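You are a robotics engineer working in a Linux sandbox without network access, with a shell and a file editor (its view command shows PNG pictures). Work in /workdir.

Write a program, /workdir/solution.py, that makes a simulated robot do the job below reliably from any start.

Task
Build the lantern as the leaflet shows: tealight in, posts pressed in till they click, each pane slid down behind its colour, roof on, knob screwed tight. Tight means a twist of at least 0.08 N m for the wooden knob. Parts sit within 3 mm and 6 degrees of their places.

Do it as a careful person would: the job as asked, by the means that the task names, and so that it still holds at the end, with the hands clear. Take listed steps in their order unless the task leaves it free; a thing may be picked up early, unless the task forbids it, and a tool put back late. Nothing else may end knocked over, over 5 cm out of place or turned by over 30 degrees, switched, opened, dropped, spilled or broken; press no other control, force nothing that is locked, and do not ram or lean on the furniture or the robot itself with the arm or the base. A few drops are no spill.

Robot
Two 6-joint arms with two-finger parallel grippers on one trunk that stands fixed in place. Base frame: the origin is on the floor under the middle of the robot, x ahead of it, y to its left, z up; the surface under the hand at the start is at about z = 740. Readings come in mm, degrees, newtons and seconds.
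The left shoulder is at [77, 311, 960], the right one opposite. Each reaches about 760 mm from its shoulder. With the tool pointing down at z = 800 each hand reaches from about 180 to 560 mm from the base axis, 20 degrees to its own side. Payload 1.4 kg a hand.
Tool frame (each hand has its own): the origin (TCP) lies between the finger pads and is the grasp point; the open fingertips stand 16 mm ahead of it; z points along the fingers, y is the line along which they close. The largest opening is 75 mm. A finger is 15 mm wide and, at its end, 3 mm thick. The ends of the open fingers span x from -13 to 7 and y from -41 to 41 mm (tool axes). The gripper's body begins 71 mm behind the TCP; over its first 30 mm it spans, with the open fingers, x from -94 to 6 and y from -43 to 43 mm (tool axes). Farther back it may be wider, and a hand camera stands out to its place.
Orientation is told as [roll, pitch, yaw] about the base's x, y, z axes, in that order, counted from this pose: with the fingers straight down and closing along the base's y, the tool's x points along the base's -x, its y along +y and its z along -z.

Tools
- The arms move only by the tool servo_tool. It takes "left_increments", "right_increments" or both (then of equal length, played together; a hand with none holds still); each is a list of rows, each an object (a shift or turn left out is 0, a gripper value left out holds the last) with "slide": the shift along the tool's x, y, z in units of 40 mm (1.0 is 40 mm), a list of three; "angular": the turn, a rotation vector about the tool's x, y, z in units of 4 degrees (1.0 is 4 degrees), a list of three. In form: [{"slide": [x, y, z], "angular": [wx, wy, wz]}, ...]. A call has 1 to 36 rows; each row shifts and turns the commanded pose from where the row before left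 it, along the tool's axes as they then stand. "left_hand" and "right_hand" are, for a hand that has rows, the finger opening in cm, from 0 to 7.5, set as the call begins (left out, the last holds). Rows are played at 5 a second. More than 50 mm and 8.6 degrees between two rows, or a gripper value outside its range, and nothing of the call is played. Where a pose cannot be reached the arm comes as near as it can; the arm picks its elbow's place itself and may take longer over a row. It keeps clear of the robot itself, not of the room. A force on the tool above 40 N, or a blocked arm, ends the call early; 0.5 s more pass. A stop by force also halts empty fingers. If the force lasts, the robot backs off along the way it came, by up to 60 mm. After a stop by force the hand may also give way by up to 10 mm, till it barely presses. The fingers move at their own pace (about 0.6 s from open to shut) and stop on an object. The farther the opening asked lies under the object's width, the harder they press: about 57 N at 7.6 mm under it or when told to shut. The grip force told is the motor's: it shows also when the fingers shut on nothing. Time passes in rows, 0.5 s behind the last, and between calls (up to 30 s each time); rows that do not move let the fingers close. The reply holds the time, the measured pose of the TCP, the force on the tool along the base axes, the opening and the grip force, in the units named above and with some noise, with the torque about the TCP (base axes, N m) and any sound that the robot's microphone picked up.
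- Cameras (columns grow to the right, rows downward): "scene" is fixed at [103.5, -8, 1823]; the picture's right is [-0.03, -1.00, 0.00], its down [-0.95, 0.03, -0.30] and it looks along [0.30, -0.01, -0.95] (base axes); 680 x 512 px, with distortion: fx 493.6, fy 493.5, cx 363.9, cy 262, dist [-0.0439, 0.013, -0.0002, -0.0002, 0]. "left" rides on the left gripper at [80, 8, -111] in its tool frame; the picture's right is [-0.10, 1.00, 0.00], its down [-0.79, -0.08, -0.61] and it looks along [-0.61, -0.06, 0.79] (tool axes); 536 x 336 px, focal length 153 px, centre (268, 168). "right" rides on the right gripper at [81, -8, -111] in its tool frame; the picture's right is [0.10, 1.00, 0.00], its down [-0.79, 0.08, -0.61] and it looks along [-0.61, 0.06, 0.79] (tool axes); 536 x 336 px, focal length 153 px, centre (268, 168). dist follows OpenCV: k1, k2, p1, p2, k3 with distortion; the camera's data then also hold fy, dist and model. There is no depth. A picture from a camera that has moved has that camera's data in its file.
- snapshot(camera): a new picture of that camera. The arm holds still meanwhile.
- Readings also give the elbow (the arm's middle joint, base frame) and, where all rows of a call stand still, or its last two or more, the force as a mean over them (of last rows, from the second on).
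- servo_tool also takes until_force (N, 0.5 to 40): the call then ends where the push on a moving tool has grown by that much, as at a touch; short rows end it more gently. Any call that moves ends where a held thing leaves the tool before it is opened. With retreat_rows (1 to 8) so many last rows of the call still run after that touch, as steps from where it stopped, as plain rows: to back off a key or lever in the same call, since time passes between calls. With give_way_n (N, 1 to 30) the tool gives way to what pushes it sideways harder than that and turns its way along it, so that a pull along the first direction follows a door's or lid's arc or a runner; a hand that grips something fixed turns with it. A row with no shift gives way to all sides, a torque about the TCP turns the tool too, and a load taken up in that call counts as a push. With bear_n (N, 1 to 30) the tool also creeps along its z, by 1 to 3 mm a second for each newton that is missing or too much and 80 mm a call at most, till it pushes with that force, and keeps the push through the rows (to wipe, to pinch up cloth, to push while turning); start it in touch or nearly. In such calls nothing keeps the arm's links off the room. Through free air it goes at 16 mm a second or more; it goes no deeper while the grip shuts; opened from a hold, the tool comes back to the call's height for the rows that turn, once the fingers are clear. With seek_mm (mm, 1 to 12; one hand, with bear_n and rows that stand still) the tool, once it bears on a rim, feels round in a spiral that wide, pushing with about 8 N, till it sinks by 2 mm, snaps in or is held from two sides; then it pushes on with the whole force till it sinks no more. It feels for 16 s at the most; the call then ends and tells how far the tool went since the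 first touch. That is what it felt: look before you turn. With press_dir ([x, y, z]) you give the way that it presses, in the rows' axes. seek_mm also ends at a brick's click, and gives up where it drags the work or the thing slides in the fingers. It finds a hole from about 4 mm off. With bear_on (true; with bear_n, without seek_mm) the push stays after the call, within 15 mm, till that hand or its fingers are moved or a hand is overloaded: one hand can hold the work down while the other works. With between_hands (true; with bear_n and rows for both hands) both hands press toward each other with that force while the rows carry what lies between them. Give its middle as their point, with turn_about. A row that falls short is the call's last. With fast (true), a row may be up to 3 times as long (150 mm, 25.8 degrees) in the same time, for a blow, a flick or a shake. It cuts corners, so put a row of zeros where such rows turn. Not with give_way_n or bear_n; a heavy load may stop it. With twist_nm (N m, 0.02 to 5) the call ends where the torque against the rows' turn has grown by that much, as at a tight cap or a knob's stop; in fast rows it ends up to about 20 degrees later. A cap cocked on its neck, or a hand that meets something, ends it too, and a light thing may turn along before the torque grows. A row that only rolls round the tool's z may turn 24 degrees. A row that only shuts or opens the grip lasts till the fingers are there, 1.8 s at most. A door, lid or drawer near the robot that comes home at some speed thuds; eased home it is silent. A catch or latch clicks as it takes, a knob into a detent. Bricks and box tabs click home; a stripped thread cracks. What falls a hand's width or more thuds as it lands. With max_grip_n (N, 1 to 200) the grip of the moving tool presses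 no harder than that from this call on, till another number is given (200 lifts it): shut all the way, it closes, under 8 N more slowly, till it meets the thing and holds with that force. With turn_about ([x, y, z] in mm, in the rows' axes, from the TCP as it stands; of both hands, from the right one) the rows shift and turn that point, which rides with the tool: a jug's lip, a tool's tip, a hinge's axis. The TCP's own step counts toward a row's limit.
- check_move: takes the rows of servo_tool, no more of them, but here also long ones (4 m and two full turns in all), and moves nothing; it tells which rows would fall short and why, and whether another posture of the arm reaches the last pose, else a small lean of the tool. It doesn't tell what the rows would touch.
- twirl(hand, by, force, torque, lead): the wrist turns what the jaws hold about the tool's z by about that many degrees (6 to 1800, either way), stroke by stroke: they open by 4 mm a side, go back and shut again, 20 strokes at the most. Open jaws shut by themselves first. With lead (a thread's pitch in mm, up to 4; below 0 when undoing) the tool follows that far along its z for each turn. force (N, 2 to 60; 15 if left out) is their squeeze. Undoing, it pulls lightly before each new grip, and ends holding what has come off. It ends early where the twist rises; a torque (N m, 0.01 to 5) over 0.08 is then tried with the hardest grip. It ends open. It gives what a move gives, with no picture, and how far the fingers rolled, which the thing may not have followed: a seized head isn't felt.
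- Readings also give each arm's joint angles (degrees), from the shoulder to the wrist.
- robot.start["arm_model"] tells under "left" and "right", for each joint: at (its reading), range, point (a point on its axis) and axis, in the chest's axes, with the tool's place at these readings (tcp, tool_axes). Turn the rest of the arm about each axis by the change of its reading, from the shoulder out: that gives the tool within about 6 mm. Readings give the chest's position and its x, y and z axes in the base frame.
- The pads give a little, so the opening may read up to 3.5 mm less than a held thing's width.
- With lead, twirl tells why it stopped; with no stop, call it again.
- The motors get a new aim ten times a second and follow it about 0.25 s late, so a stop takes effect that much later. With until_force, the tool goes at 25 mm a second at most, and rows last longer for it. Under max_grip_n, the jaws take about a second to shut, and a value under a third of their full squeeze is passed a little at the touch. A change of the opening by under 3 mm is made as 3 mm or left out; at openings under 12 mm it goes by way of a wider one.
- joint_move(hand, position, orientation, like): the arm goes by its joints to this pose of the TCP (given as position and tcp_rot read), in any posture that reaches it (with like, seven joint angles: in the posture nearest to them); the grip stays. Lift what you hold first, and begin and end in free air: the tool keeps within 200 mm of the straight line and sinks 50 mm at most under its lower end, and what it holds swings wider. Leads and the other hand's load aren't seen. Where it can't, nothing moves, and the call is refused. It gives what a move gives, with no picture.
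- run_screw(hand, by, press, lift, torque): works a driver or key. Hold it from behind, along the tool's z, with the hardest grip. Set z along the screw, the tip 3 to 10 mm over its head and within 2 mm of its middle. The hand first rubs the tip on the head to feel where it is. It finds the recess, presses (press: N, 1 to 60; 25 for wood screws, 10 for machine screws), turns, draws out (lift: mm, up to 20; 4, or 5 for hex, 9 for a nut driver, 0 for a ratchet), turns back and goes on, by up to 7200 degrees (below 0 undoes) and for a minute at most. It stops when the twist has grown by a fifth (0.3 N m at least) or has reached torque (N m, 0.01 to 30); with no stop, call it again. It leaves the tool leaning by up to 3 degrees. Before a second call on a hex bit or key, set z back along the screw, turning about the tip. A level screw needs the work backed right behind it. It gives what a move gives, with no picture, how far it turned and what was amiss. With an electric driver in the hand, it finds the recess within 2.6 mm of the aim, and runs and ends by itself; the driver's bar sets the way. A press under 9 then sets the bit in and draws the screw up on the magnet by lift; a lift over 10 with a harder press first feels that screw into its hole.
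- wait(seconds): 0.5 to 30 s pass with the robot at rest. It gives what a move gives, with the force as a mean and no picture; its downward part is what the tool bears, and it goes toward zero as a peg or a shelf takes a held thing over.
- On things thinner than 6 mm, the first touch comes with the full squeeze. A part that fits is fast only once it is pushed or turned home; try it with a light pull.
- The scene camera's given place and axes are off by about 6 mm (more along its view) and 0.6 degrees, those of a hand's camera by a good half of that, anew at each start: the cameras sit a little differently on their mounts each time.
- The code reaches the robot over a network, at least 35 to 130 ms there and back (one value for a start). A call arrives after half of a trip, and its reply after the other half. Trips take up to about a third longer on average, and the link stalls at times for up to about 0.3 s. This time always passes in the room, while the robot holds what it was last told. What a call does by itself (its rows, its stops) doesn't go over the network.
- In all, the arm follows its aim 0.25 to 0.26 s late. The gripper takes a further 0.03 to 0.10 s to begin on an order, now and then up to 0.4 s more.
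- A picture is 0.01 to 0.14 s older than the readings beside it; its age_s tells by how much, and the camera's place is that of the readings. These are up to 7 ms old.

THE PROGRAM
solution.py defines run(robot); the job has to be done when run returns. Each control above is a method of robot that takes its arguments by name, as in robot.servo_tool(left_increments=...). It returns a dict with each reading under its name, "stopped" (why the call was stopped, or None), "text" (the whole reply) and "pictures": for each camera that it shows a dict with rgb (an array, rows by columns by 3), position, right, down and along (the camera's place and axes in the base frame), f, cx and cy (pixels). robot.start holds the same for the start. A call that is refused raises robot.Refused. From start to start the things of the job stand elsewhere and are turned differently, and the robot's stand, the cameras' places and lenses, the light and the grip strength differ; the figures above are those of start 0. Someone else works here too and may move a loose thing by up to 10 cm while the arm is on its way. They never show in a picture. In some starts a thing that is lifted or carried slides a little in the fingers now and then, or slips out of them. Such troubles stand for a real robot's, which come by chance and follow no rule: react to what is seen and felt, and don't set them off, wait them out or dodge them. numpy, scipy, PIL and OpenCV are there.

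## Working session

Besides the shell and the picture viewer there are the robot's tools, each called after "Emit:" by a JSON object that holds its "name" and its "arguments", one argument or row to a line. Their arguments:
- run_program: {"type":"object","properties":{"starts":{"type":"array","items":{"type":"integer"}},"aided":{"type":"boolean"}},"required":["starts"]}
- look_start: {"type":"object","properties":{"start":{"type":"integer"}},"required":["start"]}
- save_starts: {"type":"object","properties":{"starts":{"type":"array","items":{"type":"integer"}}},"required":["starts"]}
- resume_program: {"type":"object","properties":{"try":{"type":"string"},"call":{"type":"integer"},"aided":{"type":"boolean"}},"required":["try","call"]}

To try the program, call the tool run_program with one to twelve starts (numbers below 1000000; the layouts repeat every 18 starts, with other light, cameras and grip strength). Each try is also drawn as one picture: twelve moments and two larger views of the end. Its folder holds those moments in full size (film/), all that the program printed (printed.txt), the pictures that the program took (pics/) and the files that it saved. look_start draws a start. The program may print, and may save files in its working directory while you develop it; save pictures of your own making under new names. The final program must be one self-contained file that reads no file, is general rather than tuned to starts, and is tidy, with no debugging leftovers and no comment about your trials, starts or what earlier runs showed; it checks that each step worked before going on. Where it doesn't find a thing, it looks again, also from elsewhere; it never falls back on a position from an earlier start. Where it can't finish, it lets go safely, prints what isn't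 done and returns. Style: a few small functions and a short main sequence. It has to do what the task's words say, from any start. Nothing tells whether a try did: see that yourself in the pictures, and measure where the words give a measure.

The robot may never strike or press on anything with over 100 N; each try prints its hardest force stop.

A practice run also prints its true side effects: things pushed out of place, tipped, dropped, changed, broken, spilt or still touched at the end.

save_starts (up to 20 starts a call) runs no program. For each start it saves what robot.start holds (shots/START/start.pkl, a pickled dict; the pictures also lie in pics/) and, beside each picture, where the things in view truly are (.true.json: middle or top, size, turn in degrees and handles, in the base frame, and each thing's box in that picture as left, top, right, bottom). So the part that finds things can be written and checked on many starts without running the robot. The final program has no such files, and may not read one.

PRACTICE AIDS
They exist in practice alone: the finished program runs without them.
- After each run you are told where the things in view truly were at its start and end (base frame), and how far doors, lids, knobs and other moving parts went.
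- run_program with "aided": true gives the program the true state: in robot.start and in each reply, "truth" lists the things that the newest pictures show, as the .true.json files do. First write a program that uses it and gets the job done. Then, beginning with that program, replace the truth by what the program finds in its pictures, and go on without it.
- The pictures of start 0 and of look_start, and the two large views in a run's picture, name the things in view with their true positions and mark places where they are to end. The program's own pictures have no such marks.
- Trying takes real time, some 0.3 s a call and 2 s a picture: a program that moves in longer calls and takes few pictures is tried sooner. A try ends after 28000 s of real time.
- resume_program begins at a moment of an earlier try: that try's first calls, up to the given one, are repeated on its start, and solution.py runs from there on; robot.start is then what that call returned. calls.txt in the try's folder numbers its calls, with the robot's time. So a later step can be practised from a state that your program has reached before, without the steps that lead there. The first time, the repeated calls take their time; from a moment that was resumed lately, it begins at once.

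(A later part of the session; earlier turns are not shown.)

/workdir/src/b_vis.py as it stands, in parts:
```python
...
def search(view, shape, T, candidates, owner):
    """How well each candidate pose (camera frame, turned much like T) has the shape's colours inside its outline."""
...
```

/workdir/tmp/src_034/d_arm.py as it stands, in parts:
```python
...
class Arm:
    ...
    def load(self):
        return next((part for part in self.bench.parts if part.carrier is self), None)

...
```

```bash
cd /workdir/src; cat z_dev.py mk.sh offline.py odd.py plantest.py lv.py; ls /workdir/runs | tail -30; ls /workdir/tmp | head -80
```

```text
# ------------------------------------------------------------------ development aids
import pickle, time, sys, traceback
np.set_printoptions(precision=1, suppress=True, linewidth=220)
CALLS = []
LOG, STATE = [], dict(n=0, bench=None, cpu=time.process_time(), wall=time.time())
class Counted:
    def __init__(self, robot):
        self.robot, self.start, self.Refused = robot, robot.start, robot.Refused
        STATE["truth"] = robot.start.get("truth")
    def __getattr__(self, name):
        f = getattr(self.robot, name)
        def call(**kw):
            STATE["n"] += 1
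            if STATE.get("t", 0) > 1400: raise RuntimeError("too long")
            r = f(**kw)
            if "t" in r: STATE["t"] = r["t"]
            if r.get("truth"): STATE["truth"] = r["truth"]
            s = [l for l in r["text"].split("\n") if "heard" in l or "out of reach" in l]
            if s or r.get("stopped"): say("   !!", r.get("stopped") or "", s)
            return r
        return call
def say(*a):
    print("[%d %.0fs]" % (STATE["n"], STATE.get("t", 0)), *a)
def short(T):
    return None if T is None else gap(np.eye(4), T)
def wrap(owner, name, after=None, before=None):
    f = owner[name] if isinstance(owner, dict) else getattr(owner, name)
    def g(*a, **k):
        if before: before(*a, **k)
        r = f(*a, **k)
        if after: after(r, *a, **k)
        return r
    owner.__setitem__(name, g) if isinstance(owner, dict) else setattr(owner, name, g)
G = globals()
def _snap(view, arm):
    view.index = len(LOG)
    LOG.append(dict(side=arm.side, rgb=view.rgb.clip(0, 255).astype(np.uint8), read=view.read, T=view.read, n=STATE["n"], marks=[], f=view.f, truth=STATE.get("truth"),
                    width=arm.width, q=arm.q, reading=arm.reading, gain=np.median(arm.gains or [1], axis=0)))
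wrap(Arm, "snapshot", _snap)
def _preloc(arm, view): STATE["before"] = arm.T
def _loc(view, arm, _):
    LOG[view.index].update(T=view.T, found=view.found, tool=arm.T, mount=arm.mount, frame=arm.bench.frame, blockers=[(getattr(o, "name", None) or o.side, getattr(o, "width", None), T) for o, s, T in view.blockers])
    say("    look", arm.side[0], view.index, "%.2f" % view.found, "jump", gap(STATE["before"], arm.T), "base", short(arm.bench.base.T)[[0, 1, 5]])
wrap(Arm, "locate", _loc, _preloc)
def _match(r, views, part, T, spread, frame=None):
    caller = sys._getframe(2).f_code.co_name
    for v in views: LOG[v.index]["marks"].append(dict(name=part.name, T0=T, T=r[1], found=r[0], caller=caller, spread=spread, frame=frame))
    fr = shift(*apply(T, part.shape.middle)) if frame is None else frame
    if part.name == "base": say("     base?", "%.2f" % r[0], short(r[1])[[0, 1, 5]])
    if caller == "at_home": say("    ", caller, part.name, [v.index for v in views], "%.2f ()" % r[0], "moved", short(inv(fr) @ r[1] @ inv(T) @ fr), true_of(part, r[1]))
def true_of(part, T):
    truth = STATE.get("truth") or []
    if "base0" not in STATE:
        for t in truth:
            if t["name"] == "lantern board": STATE["base0"] = np.array([*t["centre"][:2], 769.])
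            if t["name"] == "blue glass pane" and "base0" not in STATE and t["centre"][2] < 800: STATE["base0"] = np.array(t["centre"]) - [57, -160, 29]
    mid = apply(T, part.shape.middle)
    c = [(norm(np.array(t["centre"]) - STATE["base0"] - mid), k) for k, t in enumerate(truth) if part.name.split()[0] in t["name"] and "centre" in t and "base0" in STATE]
    if not c: return ""
    t = truth[min(c)[1]]
    return "| est %s true %s tilt %s" % (mid, np.array(t["centre"]) - STATE["base0"], t["tilt"])
wrap(G, "match", _match)
def _recheck(r, views, part, T, spread, wide, frame=None):
    fr = shift(*apply(T, part.shape.middle)) if frame is None else frame
    say("    ", sys._getframe(2).f_code.co_name, part.name, [v.index for v in views], "%.2f" % r[0], "(%.2f %.2f)" % tuple(m["found"] for m in LOG[views[0].index]["marks"][-2:]), "moved", short(inv(fr) @ r[1] @ inv(T) @ fr), true_of(part, r[1]))
wrap(G, "recheck", _recheck)
wrap(G, "spot", lambda r, view, part, likely, least: say("   spot", part.name, view.index, r, short(part.local), np.array([m["found"] for m in LOG[view.index]["marks"]]) * 100))
wrap(Arm, "find_fingers", lambda r, arm, views: say("fingers", arm.side, r, gap(arm.given_mount, arm.mount)[:3]))
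def _yl(T):
    z, y = T[:3, 2], T[:3, 1]
    return "yaw %.0f lean %.0f" % (np.degrees(np.arctan2(-y[0], y[1])), np.degrees(np.arctan2(z[0] * y[1] - z[1] * y[0], -z[2])))
wrap(Arm, "scout", lambda r, arm, stops: r[-1].max() > .1 and say("    swing lack %.2f" % r[-1].max(), len(stops), r[2][r[-1].argmax()][:3, 3]))
wrap(G, "plan", lambda r, arm, part, s, t: sys._getframe(2).f_code.co_name != "install" or say("  plan", part.name, "%.1f" % r[0], "" if r[1] is None else _yl(r[2] @ r[1]) + " -> " + _yl(r[3] @ r[1]), "cpu %.0f" % (time.process_time() - STATE["cpu"])))
wrap(Arm, "swing", lambda r, arm, q: say("    swing", arm.side[0], arm.T[:3, 3], _yl(arm.T), "lag", (arm.reading - arm.command)[:3, 3]))
wrap(Arm, "fingers", lambda r, arm, o, **k: say("    fingers", arm.side[0], o, "->", arm.width, arm.reply[arm.side + "_grip_force"]))
wrap(Arm, "settle", lambda r, arm, goal, *a: say("    settled", arm.T[:3, 3] - goal[:3, 3], gap(goal, arm.T)[3:], "lag", (arm.reading - arm.command)[:3, 3]))
def _play(r, arm, *a, **k):
    f = sys._getframe(2)
    CALLS.append(dict(n=STATE["n"], side=arm.side, by=f.f_code.co_name, command=arm.command, reading=arm.reading, q=arm.q, J=arm.kin.forward(arm.q)[1], T=arm.T,
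                      force=arm.reply[arm.side + "_wrist_force"], torque=arm.reply[arm.side + "_wrist_torque"]))
    if f.f_code.co_name == "sink":
        part, target = f.f_locals["part"], f.f_locals["target"]
        say("      sink", part.T[:3, 3] - target[:3, 3], short(part.T @ inv(target))[3:], "lag", (arm.reading - arm.command)[:3, 3], "limit %.1f" % f.f_locals["limit"], "F", np.array(arm.reply[arm.side + "_wrist_force"]))
    if "twist_nm" in k:
        say("      stroke", arm.T[:3, 3], _yl(arm.T), "lag", (arm.reading - arm.command)[:3, 3], "M", arm.reply[arm.side + "_wrist_torque"], arm.width)
wrap(Arm, "play", _play)
def checkpoint(name):
    class P(pickle.Pickler):
        def persistent_id(self, o):
            if isinstance(o, Counted): return "robot"
            if isinstance(o, type) and o.__name__ in G and o.__module__ == Part.__module__ and o.__name__ not in ("Rotation", "ConvexHull"): return o.__name__
            return NAMED.get(id(o))
    P(open(f"cp_{name}.pkl", "wb")).dump((STATE["n"], STATE["bench"]))
NAMED = {id(eval(e)): e for k in ["TEALIGHT", "POST", "ROOF", "KNOB"] + ["PANES['%s']" % c for c in PANE_COLOURS] for e in (k, k + ".shape")}
def restore(robot, path):
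    class U(pickle.Unpickler):
        def persistent_load(self, k): return robot if k == "robot" else eval(k, G)
    STATE["n"], bench = U(open(path, "rb")).load()
    for arm in bench.left, bench.right:
        arm.clicked = False; arm.kin.range[2, 0] = 20; arm.kin.easy = arm.kin.range + [12, -12]
    bench.board.shape, bench.base.shape = BOARD, base_shape(["yellow", "green", "red", "blue"])
    return bench
def _begin(arm, part, *a):
    STATE["bench"] = arm.bench
    k = arm.bench.parts.index(part)
    say("=====", part.name, k); checkpoint(STATE["n"])
wrap(G, "insist", None, _begin)
_run = run
def run(robot):
    robot = Counted(robot)
    if RESUME:
        G["survey"], real = lambda b: None, Bench
        restored = restore(robot, RESUME)
        G["Bench"] = type("Bench", (real,), dict(__new__=lambda c, r: restored))
    try:
        _run(robot)
    except Exception:
        print(traceback.format_exc())
    finally:
        say("END cpu %.0f wall %.0f" % (time.process_time() - STATE["cpu"], time.time() - STATE["wall"]), "\n" + " " * 1800)
        pickle.dump(LOG, open("log.pkl", "wb"))
        pickle.dump(CALLS, open("calls.pkl", "wb"))
#!/bin/bash
# mk.sh [checkpoint path] [experiment file] : development build;  mk.sh final : clean build
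cd /workdir/src
if [ "$1" = final ]; then cat [a-g]_*.py > ../solution.py
else (cat [a-g]_*.py z_dev.py; echo "RESUME = '$1'"; [ -n "$2" ] && cat $2) > ../solution.py; fi
python -c "import ast;ast.parse(open('/workdir/solution.py').read())" && wc -l ../solution.py
"""Restores a checkpoint offline, with stub motions."""
import sys; _argv=sys.argv; sys.argv=['x']
exec(open('/workdir/src/plantest.py').read())
sys.argv=_argv
def restore(path):
    class U(pickle.Unpickler):
        def persistent_load(self, k): return None if k == "robot" else eval(k, globals())
    b=U(open(path,'rb')).load()[1]; return b
def why(arm,T,opening,load=None,but=None):
    own=[('hand',hand_shape(round(opening),arm.sign),T)]+([('load',load.shape,T@load.local)] if load else [])
    things=[('surr',SURROUNDINGS,np.eye(4)),('trunk',TRUNK,inv(arm.bench.frame))]+[(p.name,p.shape,p.T) for p in arm.bench.known() if p is not load and p is not but]
    r=[(round(clearance(s,P,s2,P2),1),n,n2) for n,s,P in own for n2,s2,P2 in things]
    r+=[(round(clearance(s,P,hand_shape(round(arm.other.width),-arm.sign),arm.other.T)-25,1),n,'other') for n,s,P in own]
    return min(r)
"""odd.py RUN... : lines where an estimate moved a lot, was far from the truth or scored low"""
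import sys, glob, re, numpy as np
V=lambda s: np.array(s.split(),float)
for r in sys.argv[1:]:
  for f in sorted(glob.glob('/workdir/runs/%s*/printed.txt'%r)):
    print('==',f.split('/')[-2]); n=0
    for l in open(f):
        m=re.search(r'\] (\d\.\d\d) \(.*moved \[(.*?)\]( \| est \[(.*?)\] true \[(.*?)\] tilt (\d+))?',l); show=False
        if m:
            mv=V(m[2]); show=np.abs(mv[:3]).max()>3 or np.abs(mv[3:]).max()>4 or float(m[1])<.45
            if m[3]:
                d=V(m[4])-V(m[5]); show|=np.abs(d).max()>3.6 and np.abs(d).max()<30
        m=re.search(r'look . \d+ (\d\.\d\d) jump',l)
        if m: show=float(m[1])<.45
        show|=bool(re.search('again|Stopped|Traceback|Error|!!',l)) and not re.search('snap|torque grew',l)
        if show and n<int(__import__('os').environ.get('N',14)): print(re.sub(' +',' ',l.strip())[:170]); n+=1
"""Plans (no physics) for the saved layouts."""
import sys, json, time
exec(open('/workdir/src/lv.py').read())
class Stub:
    def __init__(s,n): s.start=pickle.load(open(f'/workdir/shots/{n}/start.pkl','rb'))
def yl(T):
    z, y = T[:3, 2], T[:3, 1]
    return "%4.0f/%3.0f" % (np.degrees(np.arctan2(-y[0], y[1])), np.degrees(np.arctan2(z[0] * y[1] - z[1] * y[0], -z[2])))
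ways=[]
def swing(self,q): self.q=q; self.reading=self.command=self.kin.forward(q)[0]; ways.append(1)
def play(self,w,**k):
    self.reply=dict(stopped=None)
    for r in w:
        self.q,m=self.kin.solve(r,self.q); self.reading=self.command=r
        if m<0.5: print('      !! out of reach %.1f'%m,sys._getframe(2).f_code.co_name)
def fingers(self,o,**k): self.opening=o; self.width=o or NOW[0].kind.width
Arm.swing=swing; Arm.play=play; Arm.fingers=fingers; Arm.look=lambda s:None
NOW=[None]
def stubs():
    G=globals()
    def sink(arm,part,target,limit): arm.line(target@inv(part.local)); arm.clicked=True; return True
    def at_home(arm,part): part.put(part.home,arm.bench.base); return True
    def screw(arm,k):
        arm.line(spin(-STROKE)@arm.T); k.put(k.T); arm.fingers(40)
    G.update(confirm=lambda v,p:True,watch=lambda a,p:0,sink=sink,at_home=at_home,find=lambda a,p:0,screw=screw)
    pick0,lower0,travel0,scout0=pick,lower,Arm.travel,Arm.scout
    def travel(arm,goal):
        ways.clear(); t=time.time(); n[0]=0; travel0(arm,goal); arm.width=arm.opening or (arm.width if any(p.carrier is arm for p in arm.bench.parts) else 0)
        print(' [%d legs %d %.2f %.0fs]'%(len(ways),n[0],best[0],time.time()-t),end='')
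    n=[0]; best=[0]
    def scout(arm,stops):
        r=scout0(arm,stops); n[0]+=1; best[0]=r[-1].max() if n[0]==1 else min(best[0],r[-1].max()); return r
    def pick2(arm,part,grip):
        NOW[0]=part; print('\n  %-12s'%part.name,'%.1f'%arm.effort([part.T@grip],part.kind.opening,part),yl(part.T@grip),end=''); pick0(arm,part,grip)
    def lower2(arm,part,f):
        print(' ->','%.1f'%arm.effort([f()@inv(part.local)],part.kind.opening,part),yl(f()@inv(part.local)),f()[:3,3].round(),end=''); return lower0(arm,part,f)
    G.update(pick=pick2,lower=lower2); Arm.travel=travel; Arm.scout=scout
def setup(n):
    th={}
    for f in glob.glob(f'/workdir/shots/{n}/pics/*.true.json'):
        for t in json.load(open(f))['things']: th.setdefault(t['name'],t)
    b=Bench(Stub(n)); o=np.array(th['blue glass pane']['centre'])-[57,-160,29]; b.frame=shift(*o); b.base=Part('base',BASE,np.eye(4)); b.base.spread=np.eye(3)
    posts=[Part("post", POST.shape, shift(x, y, -8), POST, shift(i * SOCKET, j * SOCKET, -1)) for (x, y), (i, j) in zip(POST_RACK, [(1, -1), (1, 1), (-1, -1), (-1, 1)])]
    slot=dict(zip(("blue", "green", "yellow", "red"),PANE_RACK))
    panes=[Part(c+' pane',PANES[c].shape,shift(*slot[c],-20)@pitch(2.7),PANES[c],spin(90*k)@shift(SOCKET)) for k,c in enumerate(SIDES)]
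    t=th['beeswax tealight']; tea=Part('tealight',TEALIGHT.shape,shift(*(t['centre']-o))@pose(rot([t['tilt'],0,0]))@shift(z=-7.5),TEALIGHT,shift(z=-4))
    t=th['lantern roof']; roof=Part('roof',ROOF.shape,shift(*(t['centre']-o))@spin(t['yaw']+90)@shift(z=-28),ROOF,shift(z=94))
    t=th['wooden knob']; knob=Part('knob',KNOB.shape,shift(*(t['centre']-o))@spin(t['yaw'])@pitch(t['tilt'])@shift(z=-17),KNOB,shift(z=141))
    b.parts=[tea,*posts,*panes,roof,knob]; return b
if __name__=='__main__' and sys.argv[0].endswith('plantest.py'):
  stubs()
  for n in map(int,sys.argv[2:]):
    print('\nlayout',n,end=''); b=setup(n); t=time.time()
    for arm in b.left,b.right: arm.swing(arm.aim(tool(10*arm.sign,30,(-70,200*arm.sign,190)))[1])
    if sys.argv[1]=='part':
        tea=b.parts[0]; insist(b.right,tea)
        for p in b.parts[1:9]: p.put(p.home,b.base)
    try: build(b); withdraw(b)
    except Trouble as e: print('FAILED',e)
    print('\n  %.0fs'%(time.time()-t))
"""lv.py RUN scale cols idx...  : logged pictures with the fitted outlines"""
import sys, pickle, glob
exec(''.join(open(f).read() for f in sorted(glob.glob('/workdir/src/[a-g]_*.py'))))
np.set_printoptions(precision=1,suppress=True,linewidth=200)
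def kind_of(name):
    return PANES[name.split()[0]] if 'pane' in name else dict(tealight=TEALIGHT,post=POST,roof=ROOF,knob=KNOB)[name]
SIDES=['yellow','green','red','blue']; BASE=base_shape(SIDES)
def shape_of(name,width=None):
    return hand_shape(round(width)) if name in('left','right') else BOARD if name=='board' else BASE if name=='base' else kind_of(name).shape
def loadlog(run): return pickle.load(open(glob.glob('/workdir/runs/%s*/log.pkl'%run)[0],'rb'))
def logged(e):
    v=View(dict(rgb=e['rgb'],f=e['f'],cx=268,cy=168,right=[1,0,0],down=[0,1,0],along=[0,0,1],position=[0,0,0])); v.T=e['T']; v.read=e['read']; v.found=e.get('found')
    v.blockers=[(sys.intern(n),shape_of(n,w),T) for n,w,T in e.get('blockers',[])]
    return v
def canvas(view, sc=3):
    return cv2.resize(view.rgb.clip(0, 255).astype(np.uint8), None, fx=sc, fy=sc, interpolation=cv2.INTER_CUBIC)
def draw(im, view, shape, T, owner=None, col=(255, 0, 255)):
    sc = im.shape[1] / view.rgb.shape[1]
    index, normal, weight = view.outline(shape, T, owner)
    for u in view.pixels(apply(T, shape.point[index])):
        x, y = np.round((u + .5) * sc - 1).astype(int)
        im[max(y, 0):y + 2, max(x, 0):x + 2] = col
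    return im
def save(ims,cols=1,name='a'):
    ims=list(ims)
    while len(ims)%cols: ims.append(ims[0]*0)
    cv2.imwrite(f'/workdir/tmp/{name}.png',np.vstack([np.hstack(ims[i:i+cols]) for i in range(0,len(ims),cols)])[...,::-1])
def render(e,i,sc,crop=None,marks=True):
    v=logged(e); im=canvas(v,sc)
    if marks:
        for n,s,T in v.blockers:
            if n in('board','base'): draw(im,v,s,T,n,(0,255,255))
    txt=''
    if e['marks']:
        m=max(e['marks'],key=lambda m:m['found']); v.blockers=[b for b in v.blockers if b[0]!=m['name'] or b[0]=='post' and norm(b[2][:3,3]-(inv(v.T)@m['T0'])[:3,3])>15]
        if marks: draw(im,v,shape_of(m['name']),inv(v.T)@m['T'],None)
        txt='%s %.2f'%(m['name'],m['found'])
    if crop:
        c=v.pixels(apply(inv(v.T)@m['T'],shape_of(m['name']).middle)) if e['marks'] else np.array([268,168])
        x,y=(np.clip(c,[crop,crop],[536-crop,336-crop])*sc).astype(int); r=int(crop*sc); im=np.ascontiguousarray(im[y-r:y+r,x-r:x+r])
    cv2.putText(im,'%d %s %s'%(i,e['side'][0],txt),(5,20),0,.6,(255,255,0),2)
    return im
if __name__=='__main__' and sys.argv[0].endswith('lv.py'):
    import os
    log=loadlog(sys.argv[1]); crop=int(os.environ.get('CROP',0))
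    save([render(log[int(i)],int(i),float(sys.argv[2]),crop,not os.environ.get('RAW')) for i in sys.argv[4:]],int(sys.argv[3]))
033_start19
033_start21
033_start22
033_start27
034_start20
034_start24
034_start26
034_start29
034_start30
034_start31
034_start32
034_start33
034_start34
034_start35
034_start37
034_start40
035_start41
035_start42
036_start42
036_start43
036_start44
036_start45
036_start46
036_start47
036_start48
036_start50
036_start51
036_start52
036_start53
036_start55
E.pkl
a.png
b.png
ed.py
exp_knob.py
fills.py
g_004_start1_left.png
g_004_start1_right.png
g_004_start9_left.png
g_004_start9_right.png
homes.py
jumps.py
k.py
lying.py
m0.png
m1.png
m2.png
mont.py
o.py
p1.txt
p2.txt
redo.py
respot.py
roofs.py
seat.py
short.py
src_020
src_030
src_034
stop.py
t.py
t1.py
t2.py
tab.py
v1.py
v2.py
w_left_w0.png
w_left_w16.png
w_left_w30.png
w_left_w50.png
w_left_w75.png
w_right_w0.png
w_right_w16.png
w_right_w30.png
w_right_w50.png
w_right_w75.png
why.py
x1.py
x2.py
x_base.py
z.py
z0.png
z1.png
```

```bash
cd /workdir; grep -n "=====\|plan\|again\|!!" runs/036_start55/printed.txt | sed -n 1,200p | cut -c1-200 | tail -60
```

```text
20:[21 27s] ===== tealight 0
27:[25 31s]   plan tealight 4.3 yaw 60 lean 24 -> yaw 20 lean 25 cpu 3
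77:[59 70s] ===== post 1
78:[59 70s]   plan post 1.0 yaw -0 lean 50 -> yaw -0 lean 50 cpu 7
110:[88 99s]    !!  ['heard: snap']
115:[94 105s] ===== post 2
116:[94 105s]   plan post 1.0 yaw -0 lean 50 -> yaw 0 lean 50 cpu 9
148:[124 135s]    !!  ['heard: snap']
153:[130 141s] ===== post 3
154:[130 141s]   plan post 1.0 yaw -0 lean 50 -> yaw 0 lean 50 cpu 11
189:[162 172s]    !!  ['heard: snap']
194:[168 178s] ===== post 4
195:[168 178s]   plan post 1.0 yaw -0 lean 50 -> yaw 0 lean 50 cpu 14
231:[197 208s]    !!  ['heard: snap']
239:[205 218s] ===== red pane 7
240:[205 218s]   plan red pane 1.4 yaw 90 lean 35 -> yaw 91 lean 35 cpu 16
284:[247 265s] ===== blue pane 8
285:[247 265s]   plan blue pane 2.4 yaw 90 lean 35 -> yaw 1 lean 35 cpu 19
324:[287 308s] ===== yellow pane 5
325:[287 308s]   plan yellow pane 3.5 yaw 90 lean 63 -> yaw 91 lean 63 cpu 21
392:the yellow pane sits askew in the fingers; trying again
433:[395 432s]   plan yellow pane 3.5 yaw 88 lean 63 -> yaw 91 lean 63 cpu 29
534:the yellow pane sits askew in the fingers; trying again
655:[645 724s]   plan yellow pane 3.5 yaw 89 lean 63 -> yaw 91 lean 63 cpu 40
691:the yellow pane sits askew in the fingers; trying again
769:[767 874s]   plan yellow pane 3.6 yaw 91 lean 63 -> yaw 91 lean 63 cpu 46
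892:the yellow pane does not go into its place; trying again
972:[990 1122s]   plan yellow pane 3.5 yaw 88 lean 63 -> yaw 91 lean 63 cpu 59
1070:the yellow pane sits askew in the fingers; trying again
```

```bash
cd /workdir; grep -h "plan yellow" runs/03[3-6]_*/printed.txt | cut -c1-100 | awk '{print $6,$8,$10,$13,$15}' | head -70 | column -c 200
```

```text
bash: column: command not found
```

```bash
cd /workdir; grep "plan yellow" runs/03[3-6]_*/printed.txt | sed 's/printed.txt:.*plan yellow pane//; s/runs\///; s/cpu.*//' | head -50; sed -n 325,392p runs/036_start55/printed.txt | cut -c1-190
```

```text
034_start20/ 2.9 yaw 90 lean 50 -> yaw 90 lean 50 
034_start24/ 2.4 yaw 90 lean 43 -> yaw 90 lean 43 
034_start26/ 3.5 yaw 90 lean 50 -> yaw 90 lean 50 
034_start29/ inf  
034_start29/ inf  
034_start29/ inf  
034_start29/ inf  
034_start29/ inf  
034_start29/ inf  
034_start30/ 5.8 yaw 90 lean 50 -> yaw 90 lean 50 
034_start31/ 2.9 yaw 90 lean 50 -> yaw 90 lean 50 
034_start32/ inf  
034_start32/ inf  
034_start32/ inf  
034_start32/ inf  
034_start32/ inf  
034_start32/ inf  
034_start33/ inf  
034_start33/ inf  
034_start33/ inf  
034_start33/ inf  
034_start33/ inf  
034_start33/ inf  
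034_start34/ inf  
034_start34/ inf  
034_start34/ inf  
034_start34/ inf  
034_start34/ inf  
034_start34/ inf  
034_start35/ 3.0 yaw 90 lean 50 -> yaw 90 lean 50 
034_start37/ inf  
034_start37/ inf  
034_start37/ inf  
034_start37/ inf  
034_start37/ inf  
034_start37/ inf  
034_start40/ 3.0 yaw 90 lean 50 -> yaw 90 lean 50 
036_start42/ 2.0 yaw 90 lean 43 -> yaw 90 lean 43 
036_start43/ 2.3 yaw 90 lean 57 -> yaw 90 lean 57 
036_start44/ 2.3 yaw 90 lean 57 -> yaw 90 lean 57 
036_start45/ 1.4 yaw 90 lean 35 -> yaw 90 lean 35 
036_start47/ 2.5 yaw 90 lean 57 -> yaw 90 lean 57 
036_start48/ 2.3 yaw 90 lean 57 -> yaw 90 lean 57 
036_start50/ 2.6 yaw 90 lean 57 -> yaw 90 lean 57 
036_start51/ 2.2 yaw 90 lean 57 -> yaw 90 lean 57 
036_start53/ 2.2 yaw 90 lean 57 -> yaw 90 lean 57 
036_start55/ 3.5 yaw 90 lean 63 -> yaw 91 lean 63 
036_start55/ 3.5 yaw 88 lean 63 -> yaw 91 lean 63 
036_start55/ 3.5 yaw 89 lean 63 -> yaw 91 lean 63 
036_start55/ 3.6 yaw 91 lean 63 -> yaw 91 lean 63 
[287 308s]   plan yellow pane 3.5 yaw 90 lean 63 -> yaw 91 lean 63 cpu 21
[288 311s]     swing l [-215.8   79.3  202.3] yaw -78 lean 56 lag [-0.7 -0.7  2.1]
[288 311s]     swing lack 1.10 2 [ -3.5 -61.6 107.1]
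[288 311s]     swing lack 0.45 3 [ -42.6 -137.6  103.8]
[288 311s]     swing lack 0.24 3 [ -40.5 -137.2  109.5]
[288 311s]     swing lack 0.82 3 [ -56.3 -125.5  101.8]
[288 311s]     swing lack 0.15 3 [ -49.4 -133.6  113. ]
[288 311s]     swing lack 0.39 3 [ -40.6 -142.4  105.2]
[288 311s]     swing lack 0.58 3 [ -63.9 -131.3  105.5]
[288 311s]     swing lack 0.65 3 [-45.6 -71.9 120.1]
[289 313s]     swing r [ -1.6 -59.5 243.9] yaw 12 lean 31 lag [ 1.8  2.2 -3. ]
[290 317s]     swing r [ -46.1 -145.   110.2] yaw 90 lean 63 lag [ 0.3 -0.4 -1.9]
[291 317s]     look r 82 0.70 jump [ 0.3  0.7 -0.2 -0.2  0.  -0. ] base [ 0.1 -0.3  0.5]
[293 318s]     look r 83 0.71 jump [-0.  -0.3 -0.3 -0.  -0.1 -0. ] base [ 0.1 -0.2  0.5]
[295 320s]     look r 84 0.61 jump [-0.7 -0.1  0.5 -0.  -0.1 -0. ] base [ 0.1 -0.1  0.5]
[298 322s]     settled [1.3 0.6 0.5] [ 0.1 -0.1 -0.3] lag [ 1.5  0.  -0.7]
[299 324s]     fingers r 0 -> 2.2 54.8
[301 326s]     look r 85 0.70 jump [ 0.6 -0.2 -0.6  0.1  0.   0. ] base [ 0.1 -0.1  0.5]
[301 326s]     swing lack 1.07 2 [ 28.6 -49.6 163.6]
[301 326s]     swing lack 0.58 3 [ 23.4 -64.1 189.3]
[301 326s]     swing lack 0.18 3 [ 18.2 -84.3 194.3]
[301 326s]     swing lack 0.51 3 [-21.4 -62.  190.7]
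[302 328s]     swing r [-21.1 -48.7 259. ] yaw 91 lean 62 lag [ 0.2  0.7 -4.7]
[303 330s]     swing r [ 41.8  19.8 201.7] yaw 91 lean 63 lag [-2.2 -1.5 -0.8]
[304 330s]     look r 86 0.94 jump [ 0.5  0.  -0.1  0.2  0.1  0. ] base [ 0.1 -0.1  0.5]
[305 330s]     look l 87 0.80 jump [ 0.   0.1 -0.1  0.   0.  -0. ] base [ 0.3 -0.2  0.6]
[305 330s]      watch yellow pane [86, 87] 0.67 (0.67 0.67) moved [-1.3 -0.2 -1.6  0.  -0.4 -0.1] | est [ 42.9  -1.1 169.6] true [ 44.  -2. 169.] tilt 0
[307 332s]     look r 88 0.95 jump [-0.  -0.  -0.   0.1 -0.1 -0. ] base [ 0.3 -0.2  0.6]
[308 332s]     look l 89 0.80 jump [-0.   0.1 -0.   0.   0.  -0. ] base [ 0.5 -0.4  0.7]
[308 332s]      watch yellow pane [88, 89] 0.63 (0.63 0.63) moved [-0.2 -0.1 -0.2 -0.1  0.1 -0.1] | est [ 44.4   0.9 155.9] true [ 45.   0. 155.] tilt 0
[310 334s]     settled [ 0.4 -0.2 -0.3] [-0.  0.  0.] lag [-0.4  0.4 -1. ]
[311 335s]       sink [ -0.3   0.2 102. ] [-0.   0.1 -0. ] lag [-0.7  0.7 -1.2] limit 5.5 F [-5.  -2.3  0.9]
[312 336s]       sink [-0.1 -0.7 98.8] [-0.   0.2 -0. ] lag [-0.5  0.1 -0.9] limit 5.5 F [ 0.4 -0.7  0.3]
[313 337s]       sink [-0.7 -0.2 96.1] [-0.1  0.2 -0.1] lag [-1.   0.2 -0.2] limit 5.5 F [-1.4  0.4  1.1]
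[314 338s]       sink [ 0.1 -0.7 90.4] [-0.   0.1 -0.1] lag [-0.7 -0.3 -2.3] limit 5.5 F [-0.3 -1.4  0.4]
[315 340s]       sink [ 0.2 -0.6 68.3] [ 0.1 -0.1 -0.2] lag [-0.6 -0.6  0.5] limit 5.5 F [-3.3 -1.1  1.4]
[316 341s]       sink [-0.4  0.8 42.9] [ 0.2 -0.2 -0. ] lag [-1.4  0.4 -0. ] limit 5.5 F [-3.5 -1.2  1.5]
[317 343s]       sink [-1.9  1.4 23.4] [0.8 0.7 0.6] lag [-2.4  0.7  5.6] limit 5.5 F [-1.7 -2.5  5.9]
[319 347s]     look r 90 0.97 jump [ 0.4  0.2 -0.1  0.   0.1  0. ] base [ 0.5 -0.4  0.7]
[320 347s]     look l 91 0.82 jump [-0.1  0.1  0.   0.   0.   0. ] base [ 0.8 -0.7  0.8]
[320 347s]      watch yellow pane [90, 91] 0.68 (0.68 0.61) moved [ 1.8  0.1 -0.4 -0.2 -0.1 -0.2] | est [ 45.1   0.3 152.6] true [ 46.   1. 152.] tilt 1
[322 348s]     look r 92 0.98 jump [-0.1 -0.2 -0.1  0.  -0.1 -0. ] base [ 0.8 -0.7  0.8]
[323 348s]     look l 93 0.82 jump [-0.1  0.1  0.   0.   0.  -0. ] base [ 0.8 -0.7  0.8]
[323 348s]      watch yellow pane [92, 93] 0.63 (0.63 0.63) moved [-0.6  0.1 -0.   0.  -0.2 -0.1] | est [ 45.7   4.  158. ] true [ 47.   4. 158.] tilt 0
[326 351s]     settled [-0.3 -1.1 -2.6] [ 0.1  0.1 -0. ] lag [-0.8  1.2 -4.2]
[327 352s]       sink [  0.   -0.4 103.4] [-0.  -0.1  0. ] lag [-0.9  1.1 -0.7] limit 6.3 F [1.6 1.1 0.3]
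[328 353s]       sink [  0.4   0.2 101.7] [-0.  -0.2  0.1] lag [-0.9  1.5  1.2] limit 6.3 F [2.5 0.9 1.2]
[329 354s]       sink [ 0.4 -0.7 98.1] [-0.  -0.1 -0.1] lag [-0.7  0.7  1. ] limit 6.3 F [-1.3 -1.4  0.4]
[330 355s]       sink [ 0.1  0.1 97. ] [ 0.5 -0.1 -0.1] lag [-0.6  0.4  3.6] limit 6.3 F [ 5.4 -0.7  6.3]
[331 356s]       sink [-0.7 -0.5 91. ] [-0.   0.1 -0.1] lag [-1.2  0.1  0.9] limit 6.3 F [ 0.2 -0.8  1.7]
[332 358s]       sink [-0.8 -1.  67.4] [-0.5  0.2 -0.1] lag [-1.6  0.1  2.1] limit 6.3 F [ 1.  -1.   1.7]
[333 360s]       sink [-0.5 -1.4 36.7] [-0.4  0.3 -0.3] lag [-1.5 -0.5 -3.7] limit 6.3 F [ 7.8  2.2 -1.6]
[334 361s]       sink [-1.9  0.8 21.9] [1.  0.8 0.3] lag [-2.4 -0.5  6.8] limit 6.3 F [-9.6 -9.3  9. ]
[336 365s]     look r 94 0.90 jump [ 0.5  0.7  0.4 -0.1  0.1  0. ] base [ 0.8 -0.7  0.8]
[337 365s]     look l 95 0.82 jump [-0. -0.  0.  0.  0. -0.] base [ 0.7 -0.7  0.8]
[337 365s]      watch yellow pane [94, 95] 0.63 (0.63 0.63) moved [-0.5  0.1  0.5 -0.  -0.  -0.2] | est [ 45.3   2.3 155.4] true [ 47.   2. 155.] tilt 1
[339 367s]     look r 96 0.90 jump [ 0.   0.6  0.2 -0.1 -0.1  0. ] base [ 0.7 -0.7  0.8]
[340 367s]     look l 97 0.83 jump [-0.1 -0.   0.   0.   0.  -0. ] base [ 0.8 -0.7  0.8]
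[340 367s]      watch yellow pane [96, 97] 0.59 (0.59 0.63) moved [-1.4  0.   1.  -0.  -0.1 -0. ] | est [ 45.1   1.4 155.4] true [ 46.   1. 155.] tilt 1
[343 370s]     settled [-0.1  0.5  0.9] [ 0.1 -0.   0.1] lag [-0.5  2.4  0.4]
[344 371s]       sink [ -1.1  -1.1 102.5] [-0.1  0.3 -0.2] lag [-1.2  1.2 -0.5] limit 5.0 F [-8.9 -2.1 -2.6]
[345 372s]       sink [  0.3   0.7 100.7] [ 0.1 -0.4 -0.1] lag [-1.3  2.1  1.3] limit 5.0 F [7.8 2.3 2.7]
[346 373s]       sink [  2.9   0.5 100.3] [ 0.3 -0.5 -0.2] lag [1.  2.1 4.4] limit 5.0 F [-0.9 -0.5  1.2]
[347 374s]       sink [ 1.9  2.8 99.6] [ 0.7 -0.3  0.2] lag [1.8 4.  7.4] limit 5.0 F [-9.1 -2.2  2. ]
[349 375s]     look r 98 0.97 jump [-0.1 -0.7 -0.3  0.1 -0.  -0.1] base [ 0.8 -0.7  0.8]
[350 375s]     look l 99 0.82 jump [-0.  0. -0.  0.  0. -0.] base [ 0.8 -0.7  0.8]
[350 375s]      watch yellow pane [98, 99] 0.62 (0.62 0.62) moved [ 1.2  0.2 -1.7 -0.1  0.2 -0.2] | est [ 50.6   0.2 159. ] true [ 52.   0. 159.] tilt 1
the yellow pane sits askew in the fingers; trying again
```

```bash
cd /workdir; cat tmp/why.py; grep -n "green\|again\|Stopped\|!!" runs/036_start46/printed.txt | cut -c1-200 | tail -30
```

```text
exec(open('/workdir/src/offline.py').read())
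for s in (29,32,33,34,37,20,26,24):
    d='/workdir/runs/034_start%d/'%s
    n=[l for l in open(d+'printed.txt') if '===== yellow' in l][0].split()[0][1:]
    b=restore(d+'cp_%s.pkl'%n); arm=b.right; p=[p for p in b.parts if 'yellow' in p.name][0]
    print(s, b.frame[:3,3].round(), [q.name for q in b.parts if q.carrier is b.base and q.is_pane])
    for lean,y,z in ((35,0,72),(43,6,72),(50,12,72),(55,12,76),(57,16,78),(60,18,80),(60,10,82),(63,14,80),(63,20,82),(68,20,84)):
        g=tool(90,lean,(0,y,z)); r=[]
        for turn in (0,180):
            G=b.base.T@p.home@spin(turn)@g
            S=stance(p,p.T)@spin(turn)@g
            r.append('place %3d,%3d room %4.1f  take %3d,%3d room %4.1f'%(arm.aim(shift(z=120)@G)[2],arm.aim(G)[2],arm.room(G,30,p),arm.aim(shift(z=50)@S)[2],arm.aim(S)[2],arm.room(S,30,p)))
        print('   ',(lean,y,z),' | '.join(r))
110:[91 106s]    !!  ['heard: snap']
148:[128 144s]    !!  ['heard: snap']
191:[165 183s]    !!  ['heard: snap']
229:[203 222s]    !!  ['heard: snap']
281:[251 279s] ===== green pane 6
282:[251 279s]   plan green pane 2.1 yaw 90 lean 35 -> yaw 0 lean 35 cpu 18
308:[269 301s]      watch green pane [76, 77] 0.65 (0.25 0.65) moved [ 3.8 -0.1  5.  -0.3 -4.9  0.1] | est [  0.1  43.  161.5] true [  1.  42. 161.] tilt 5
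309:the green pane sits askew in the fingers; trying again
321:[283 319s]    !!  ["right hand out of reach, approached as far as the arm can: row 4 (row 4: the arm can't take that pose from this posture; short by 10.0 mm and 1.0 degrees)"]
322:the right arm cannot reach its aim; trying again
323:[284 320s]    !!  ["right hand out of reach, approached as far as the arm can: row 1 (row 1: the arm can't take that pose from this posture; short by 7.0 mm and 1.0 degrees)"]
324:Stopped, as the right arm cannot reach its aim. Not fitted: yellow pane, green pane, blue pane, roof, knob.
```

```bash
cd /workdir; sed -n 282,330p runs/036_start46/printed.txt | cut -c1-190; python - <<'E'
import pickle,numpy as np
s=pickle.load(open('shots/0/start.pkl','rb')); print(s['arm_model']['right']['range'])
E
grep -h "watch" runs/03[0-6]_*/printed.txt | python -c "
import sys,re,numpy as np
for l in sys.stdin:
    m=re.search(r'watch (.*?) \[.*moved \[(.*?)\].*tilt (\d+)',l)
    if m:
        v=np.array(m[2].split(),float)
        if np.abs(v[:3]).max()>4 or np.abs(v[3:]).max()>4: print(m[1],v,m[3])
" | head -50
```

```text
[251 279s]   plan green pane 2.1 yaw 90 lean 35 -> yaw 0 lean 35 cpu 18
[251 279s]     swing lack 0.84 2 [-19.9 -36.5 115.7]
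[251 279s]     swing lack 0.24 3 [-39.1  -7.8 126.1]
[252 281s]     swing r [-18.7 -37.  195.3] yaw 90 lean 34 lag [ 1.2 -0.5 -0.4]
[253 283s]     swing r [  54.6 -271.7  100.9] yaw 90 lean 35 lag [ 0.7 -1.7 -1.1]
[254 283s]     look r 72 0.75 jump [ 0.9 -0.1 -1.  -0.   0.1  0.1] base [0.5 1.  0.4]
[256 284s]     look r 73 0.74 jump [ 0.6 -0.1 -0.2 -0.   0.   0.1] base [0.5 1.3 0.4]
[258 286s]     look r 74 0.75 jump [ 0.2  0.2 -0.1 -0.  -0.   0. ] base [0.5 1.6 0.4]
[261 288s]     settled [1.7 0.4 1.1] [ 0.3 -0.1 -0.3] lag [ 1.  -1.9 -0.4]
[262 290s]     fingers r 0 -> 2.1 60.0
[264 292s]     look r 75 0.77 jump [-0.4 -0.   0.6 -0.  -0.1 -0.1] base [0.6 2.  0.4]
[264 292s]     swing lack 1.36 2 [ 24.4 -39.3 163. ]
[264 292s]     swing lack 1.21 3 [  5.  -15.6 140.3]
[264 292s]     swing lack 1.32 3 [  5.3 -26.9 114.3]
[264 292s]     swing lack 0.58 3 [  45.9 -241.3  110.7]
[264 292s]     swing lack 0.76 3 [  48.9 -235.1  109.8]
[264 292s]     swing lack 0.84 3 [  48.7 -225.3  128. ]
[264 292s]     swing lack 0.47 3 [ -10.  -150.9  155.4]
[264 292s]     swing lack 1.29 3 [-24.5 -26.9  88.1]
[264 292s]     swing lack 1.37 3 [  4.4 -20.9 109.3]
[264 292s]     swing lack 1.02 4 [  54.2 -222.2  154.7]
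[265 296s]     swing r [ 110.5 -236.7  181. ] yaw 83 lean 31 lag [ 0.7  0.4 -1.4]
[266 299s]     swing r [-27.2 -40.5 200.6] yaw 23 lean 21 lag [-1.6 -1.2 -2.5]
[267 301s]     swing r [ -1.   44.7 191.9] yaw 1 lean 35 lag [-2.3 -1.3 -1.2]
[268 301s]     look r 76 0.85 jump [-0.  -1.3  0.4  0.1 -0.1 -0.1] base [-0.1  0.3  0.2]
[269 301s]     look l 77 0.76 jump [ 0.2  0.2  0.  -0.1  0.  -0. ] base [-0.1  0.3  0.2]
[269 301s]      watch green pane [76, 77] 0.65 (0.25 0.65) moved [ 3.8 -0.1  5.  -0.3 -4.9  0.1] | est [  0.1  43.  161.5] true [  1.  42. 161.] tilt 5
the green pane sits askew in the fingers; trying again
[270 303s]     fingers r 0 -> 2.1 59.6
[272 305s]       sink [ -2.2  -2.5 140.5] [-0.6  0.6  0.1] lag [-1.5 -1.5 -5. ] limit 5.5 F [-2.9 -3.5 -2.8]
[273 306s]       sink [ -0.6  -1.1 138.3] [-0.2  0.3 -0. ] lag [-1.3 -1.8 -3.7] limit 5.5 F [7.2 7.  2.2]
[274 307s]       sink [ -1.1   0.3 135.7] [-0.2  0.3  0.1] lag [-1.9 -1.  -2.7] limit 5.5 F [-5.6 -5.7 -4.1]
[275 308s]       sink [  0.    0.6 131.6] [ 0.2 -0.1  0.1] lag [-1.8 -0.8 -3.3] limit 5.5 F [6.6 6.8 0.7]
[276 310s]       sink [  1.    1.2 130. ] [ 0.3 -0.3  0.1] lag [-1.2 -0.1 -1.3] limit 5.5 F [-5.1 -6.3 -2.5]
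[277 311s]       sink [ -0.2   0.9 125.9] [ 0.2 -0.2  0.1] lag [-1.8  0.2 -1.9] limit 5.5 F [5.4 6.6 3.7]
[278 312s]       sink [  0.8   0.6 125. ] [ 0.1 -0.1 -0.1] lag [-1.   0.6  0.7] limit 5.5 F [-6.7 -8.2 -2.8]
[279 313s]       sink [  2.8  -0.1 124.4] [-0.  -0.6 -0.4] lag [0.7 0.3 3.6] limit 5.5 F [4.8 5.  7.8]
[280 314s]       sink [  3.   -0.6 123.5] [ 0.1 -0.9 -0.1] lag [ 1.9 -0.3  6.2] limit 5.5 F [ 2.8  5.6 10.1]
[282 318s]     fingers r 30 -> 30.1 0.1
[283 319s]    !!  ["right hand out of reach, approached as far as the arm can: row 4 (row 4: the arm can't take that pose from this posture; short by 10.0 mm and 1.0 degrees)"]
the right arm cannot reach its aim; trying again
[284 320s]    !!  ["right hand out of reach, approached as far as the arm can: row 1 (row 1: the arm can't take that pose from this posture; short by 7.0 mm and 1.0 degrees)"]
Stopped, as the right arm cannot reach its aim. Not fitted: yellow pane, green pane, blue pane, roof, knob.
[284 320s]     swing lack 1.09 2 [  4.1  27.7 208.2]
[284 320s]     swing lack 2.03 3 [-15.2   1.1 110.1]
[284 320s]     swing lack 2.05 3 [-16.8  -0.9  97. ]
[285 321s]     swing r [-45.4  26.4 245.1] yaw -0 lean 33 lag [ 0.5 -1.2 -3.2]
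[286 325s]     swing r [ -72.4 -189.9  197.9] yaw 64 lean 55 lag [-2.4  0.1 -2. ]
[286 325s] END cpu 21 wall 741 
[[-148.0, 173.0], [-88.0, 118.0], [0.0, 0.0], [2.0, 175.0], [-88.0, 88.0], [2.0, 178.0], [-118.0, 118.0]]
tealight [-4.6 -0.1 -2.1 -0.   0.3  0. ] 11
tealight [ 3.4  0.  -6.4  0.  -2.4 -0. ] 1
post [ 20.    0.6  13.3  -0.9 -16.5   0.7] 17
post [ 14.7  -0.1   4.1  -0.  -18.   -0. ] 16
post [-2.5 -0.3 -6.8  0.1  9.2 -0.2] 12
post [-1.6  0.3 -8.6 -0.   8.5  0.1] 9
post [-1.7  0.  -5.5 -0.  10.  -0. ] 10
post [-10.4   0.4  -2.7  -0.   17.5   0.1] 19
post [ 1.2 -0.  -6.8  0.   6.3 -0.1] 10
post [ 1.1 -0.  -2.   0.   8.7 -0.1] 12
tealight [ 0.2  0.  -2.1 -0.   4.5  0. ] 1
post [  6.9  -0.1   5.6  -0.  -15.    0. ] 4
post [-6.8  0.2 -3.6 -0.   6.9 -0. ] 15
post [29.3  0.4 11.9 -0.2 -4.6  0.1] 18
post [-26.    0.1 -16.5  -0.   -1.8  -0. ] 9
post [ 0.4  0.3 -4.7 -0.1  3.7  0. ] 4
post [ 5.3  0.2  4.  -0.1  5.3  0. ] 12
post [16.3 -0.3  5.5  0.2 -0.4 -0.2] 2
tealight [ 0.4 -0.  -2.2  0.  -5.2 -0. ] 0
tealight [ 0.9  0.  -1.3 -0.  10.5  0. ] 10
tealight [-2.6 -0.   1.8  0.  -7.2 -0. ] 1
knob [-0.7  0.2  2.8 -0.  47.1  0. ] 90
knob [-0.6  0.3  0.8 -0.   4.7  0. ] 137
tealight [ 2.9 -0.1 -1.6  0.  -4.7 -0. ] 0
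post [ 0.5 -0.2 -5.1  0.2 -0.5 -0.2] 1
post [11.2 -0.5  6.4  0.2 -5.  -0.4] 3
roof [ 3.1  0.1 -4.9 -0.1  0.6  0. ] 1
knob [-4.7  0.1  5.9  0.  54.1  0. ] 90
red pane [ 4.6  0.1  5.6  0.3 -3.   0. ] 3
blue pane [ 4.3  0.4  7.5  0.2 -3.2  0.2] 3
blue pane [ 2.8  0.4  5.3  0.2 -0.4  0.2] 0
blue pane [ 3.2 -0.3  8.1  0.1 -3.4 -0.3] 2
post [ 2.6  0.3 -4.9 -0.1 -0.7  0.2] 1
yellow pane [17.4 -0.9  1.9 -0.4  1.5 -0.4] 1
green pane [ 5.5  0.3 -3.7 -0.1  0.   0.5] 0
post [-5.2 -0.5  3.8  0.4  0.6 -0.5] 1
post [ 1.6 -0.4 -4.2  0.3 -0.6 -0.3] 1
post [-4.4 -0.2  3.  -0.  -2.5 -0. ] 1
post [ 1.8 -0.1 -4.6  0.  -1.2 -0. ] 2
post [ 9.9 -0.1  2.5 -0.  -6.7  0. ] 9
green pane [ 3.8 -0.1  5.  -0.3 -4.9  0.1] 5
post [13.3 -0.1 12.7 -0.1 -2.1  0.1] 2
post [ 1.4 -0.6 -4.2  0.3 -1.3 -0.4] 1
```

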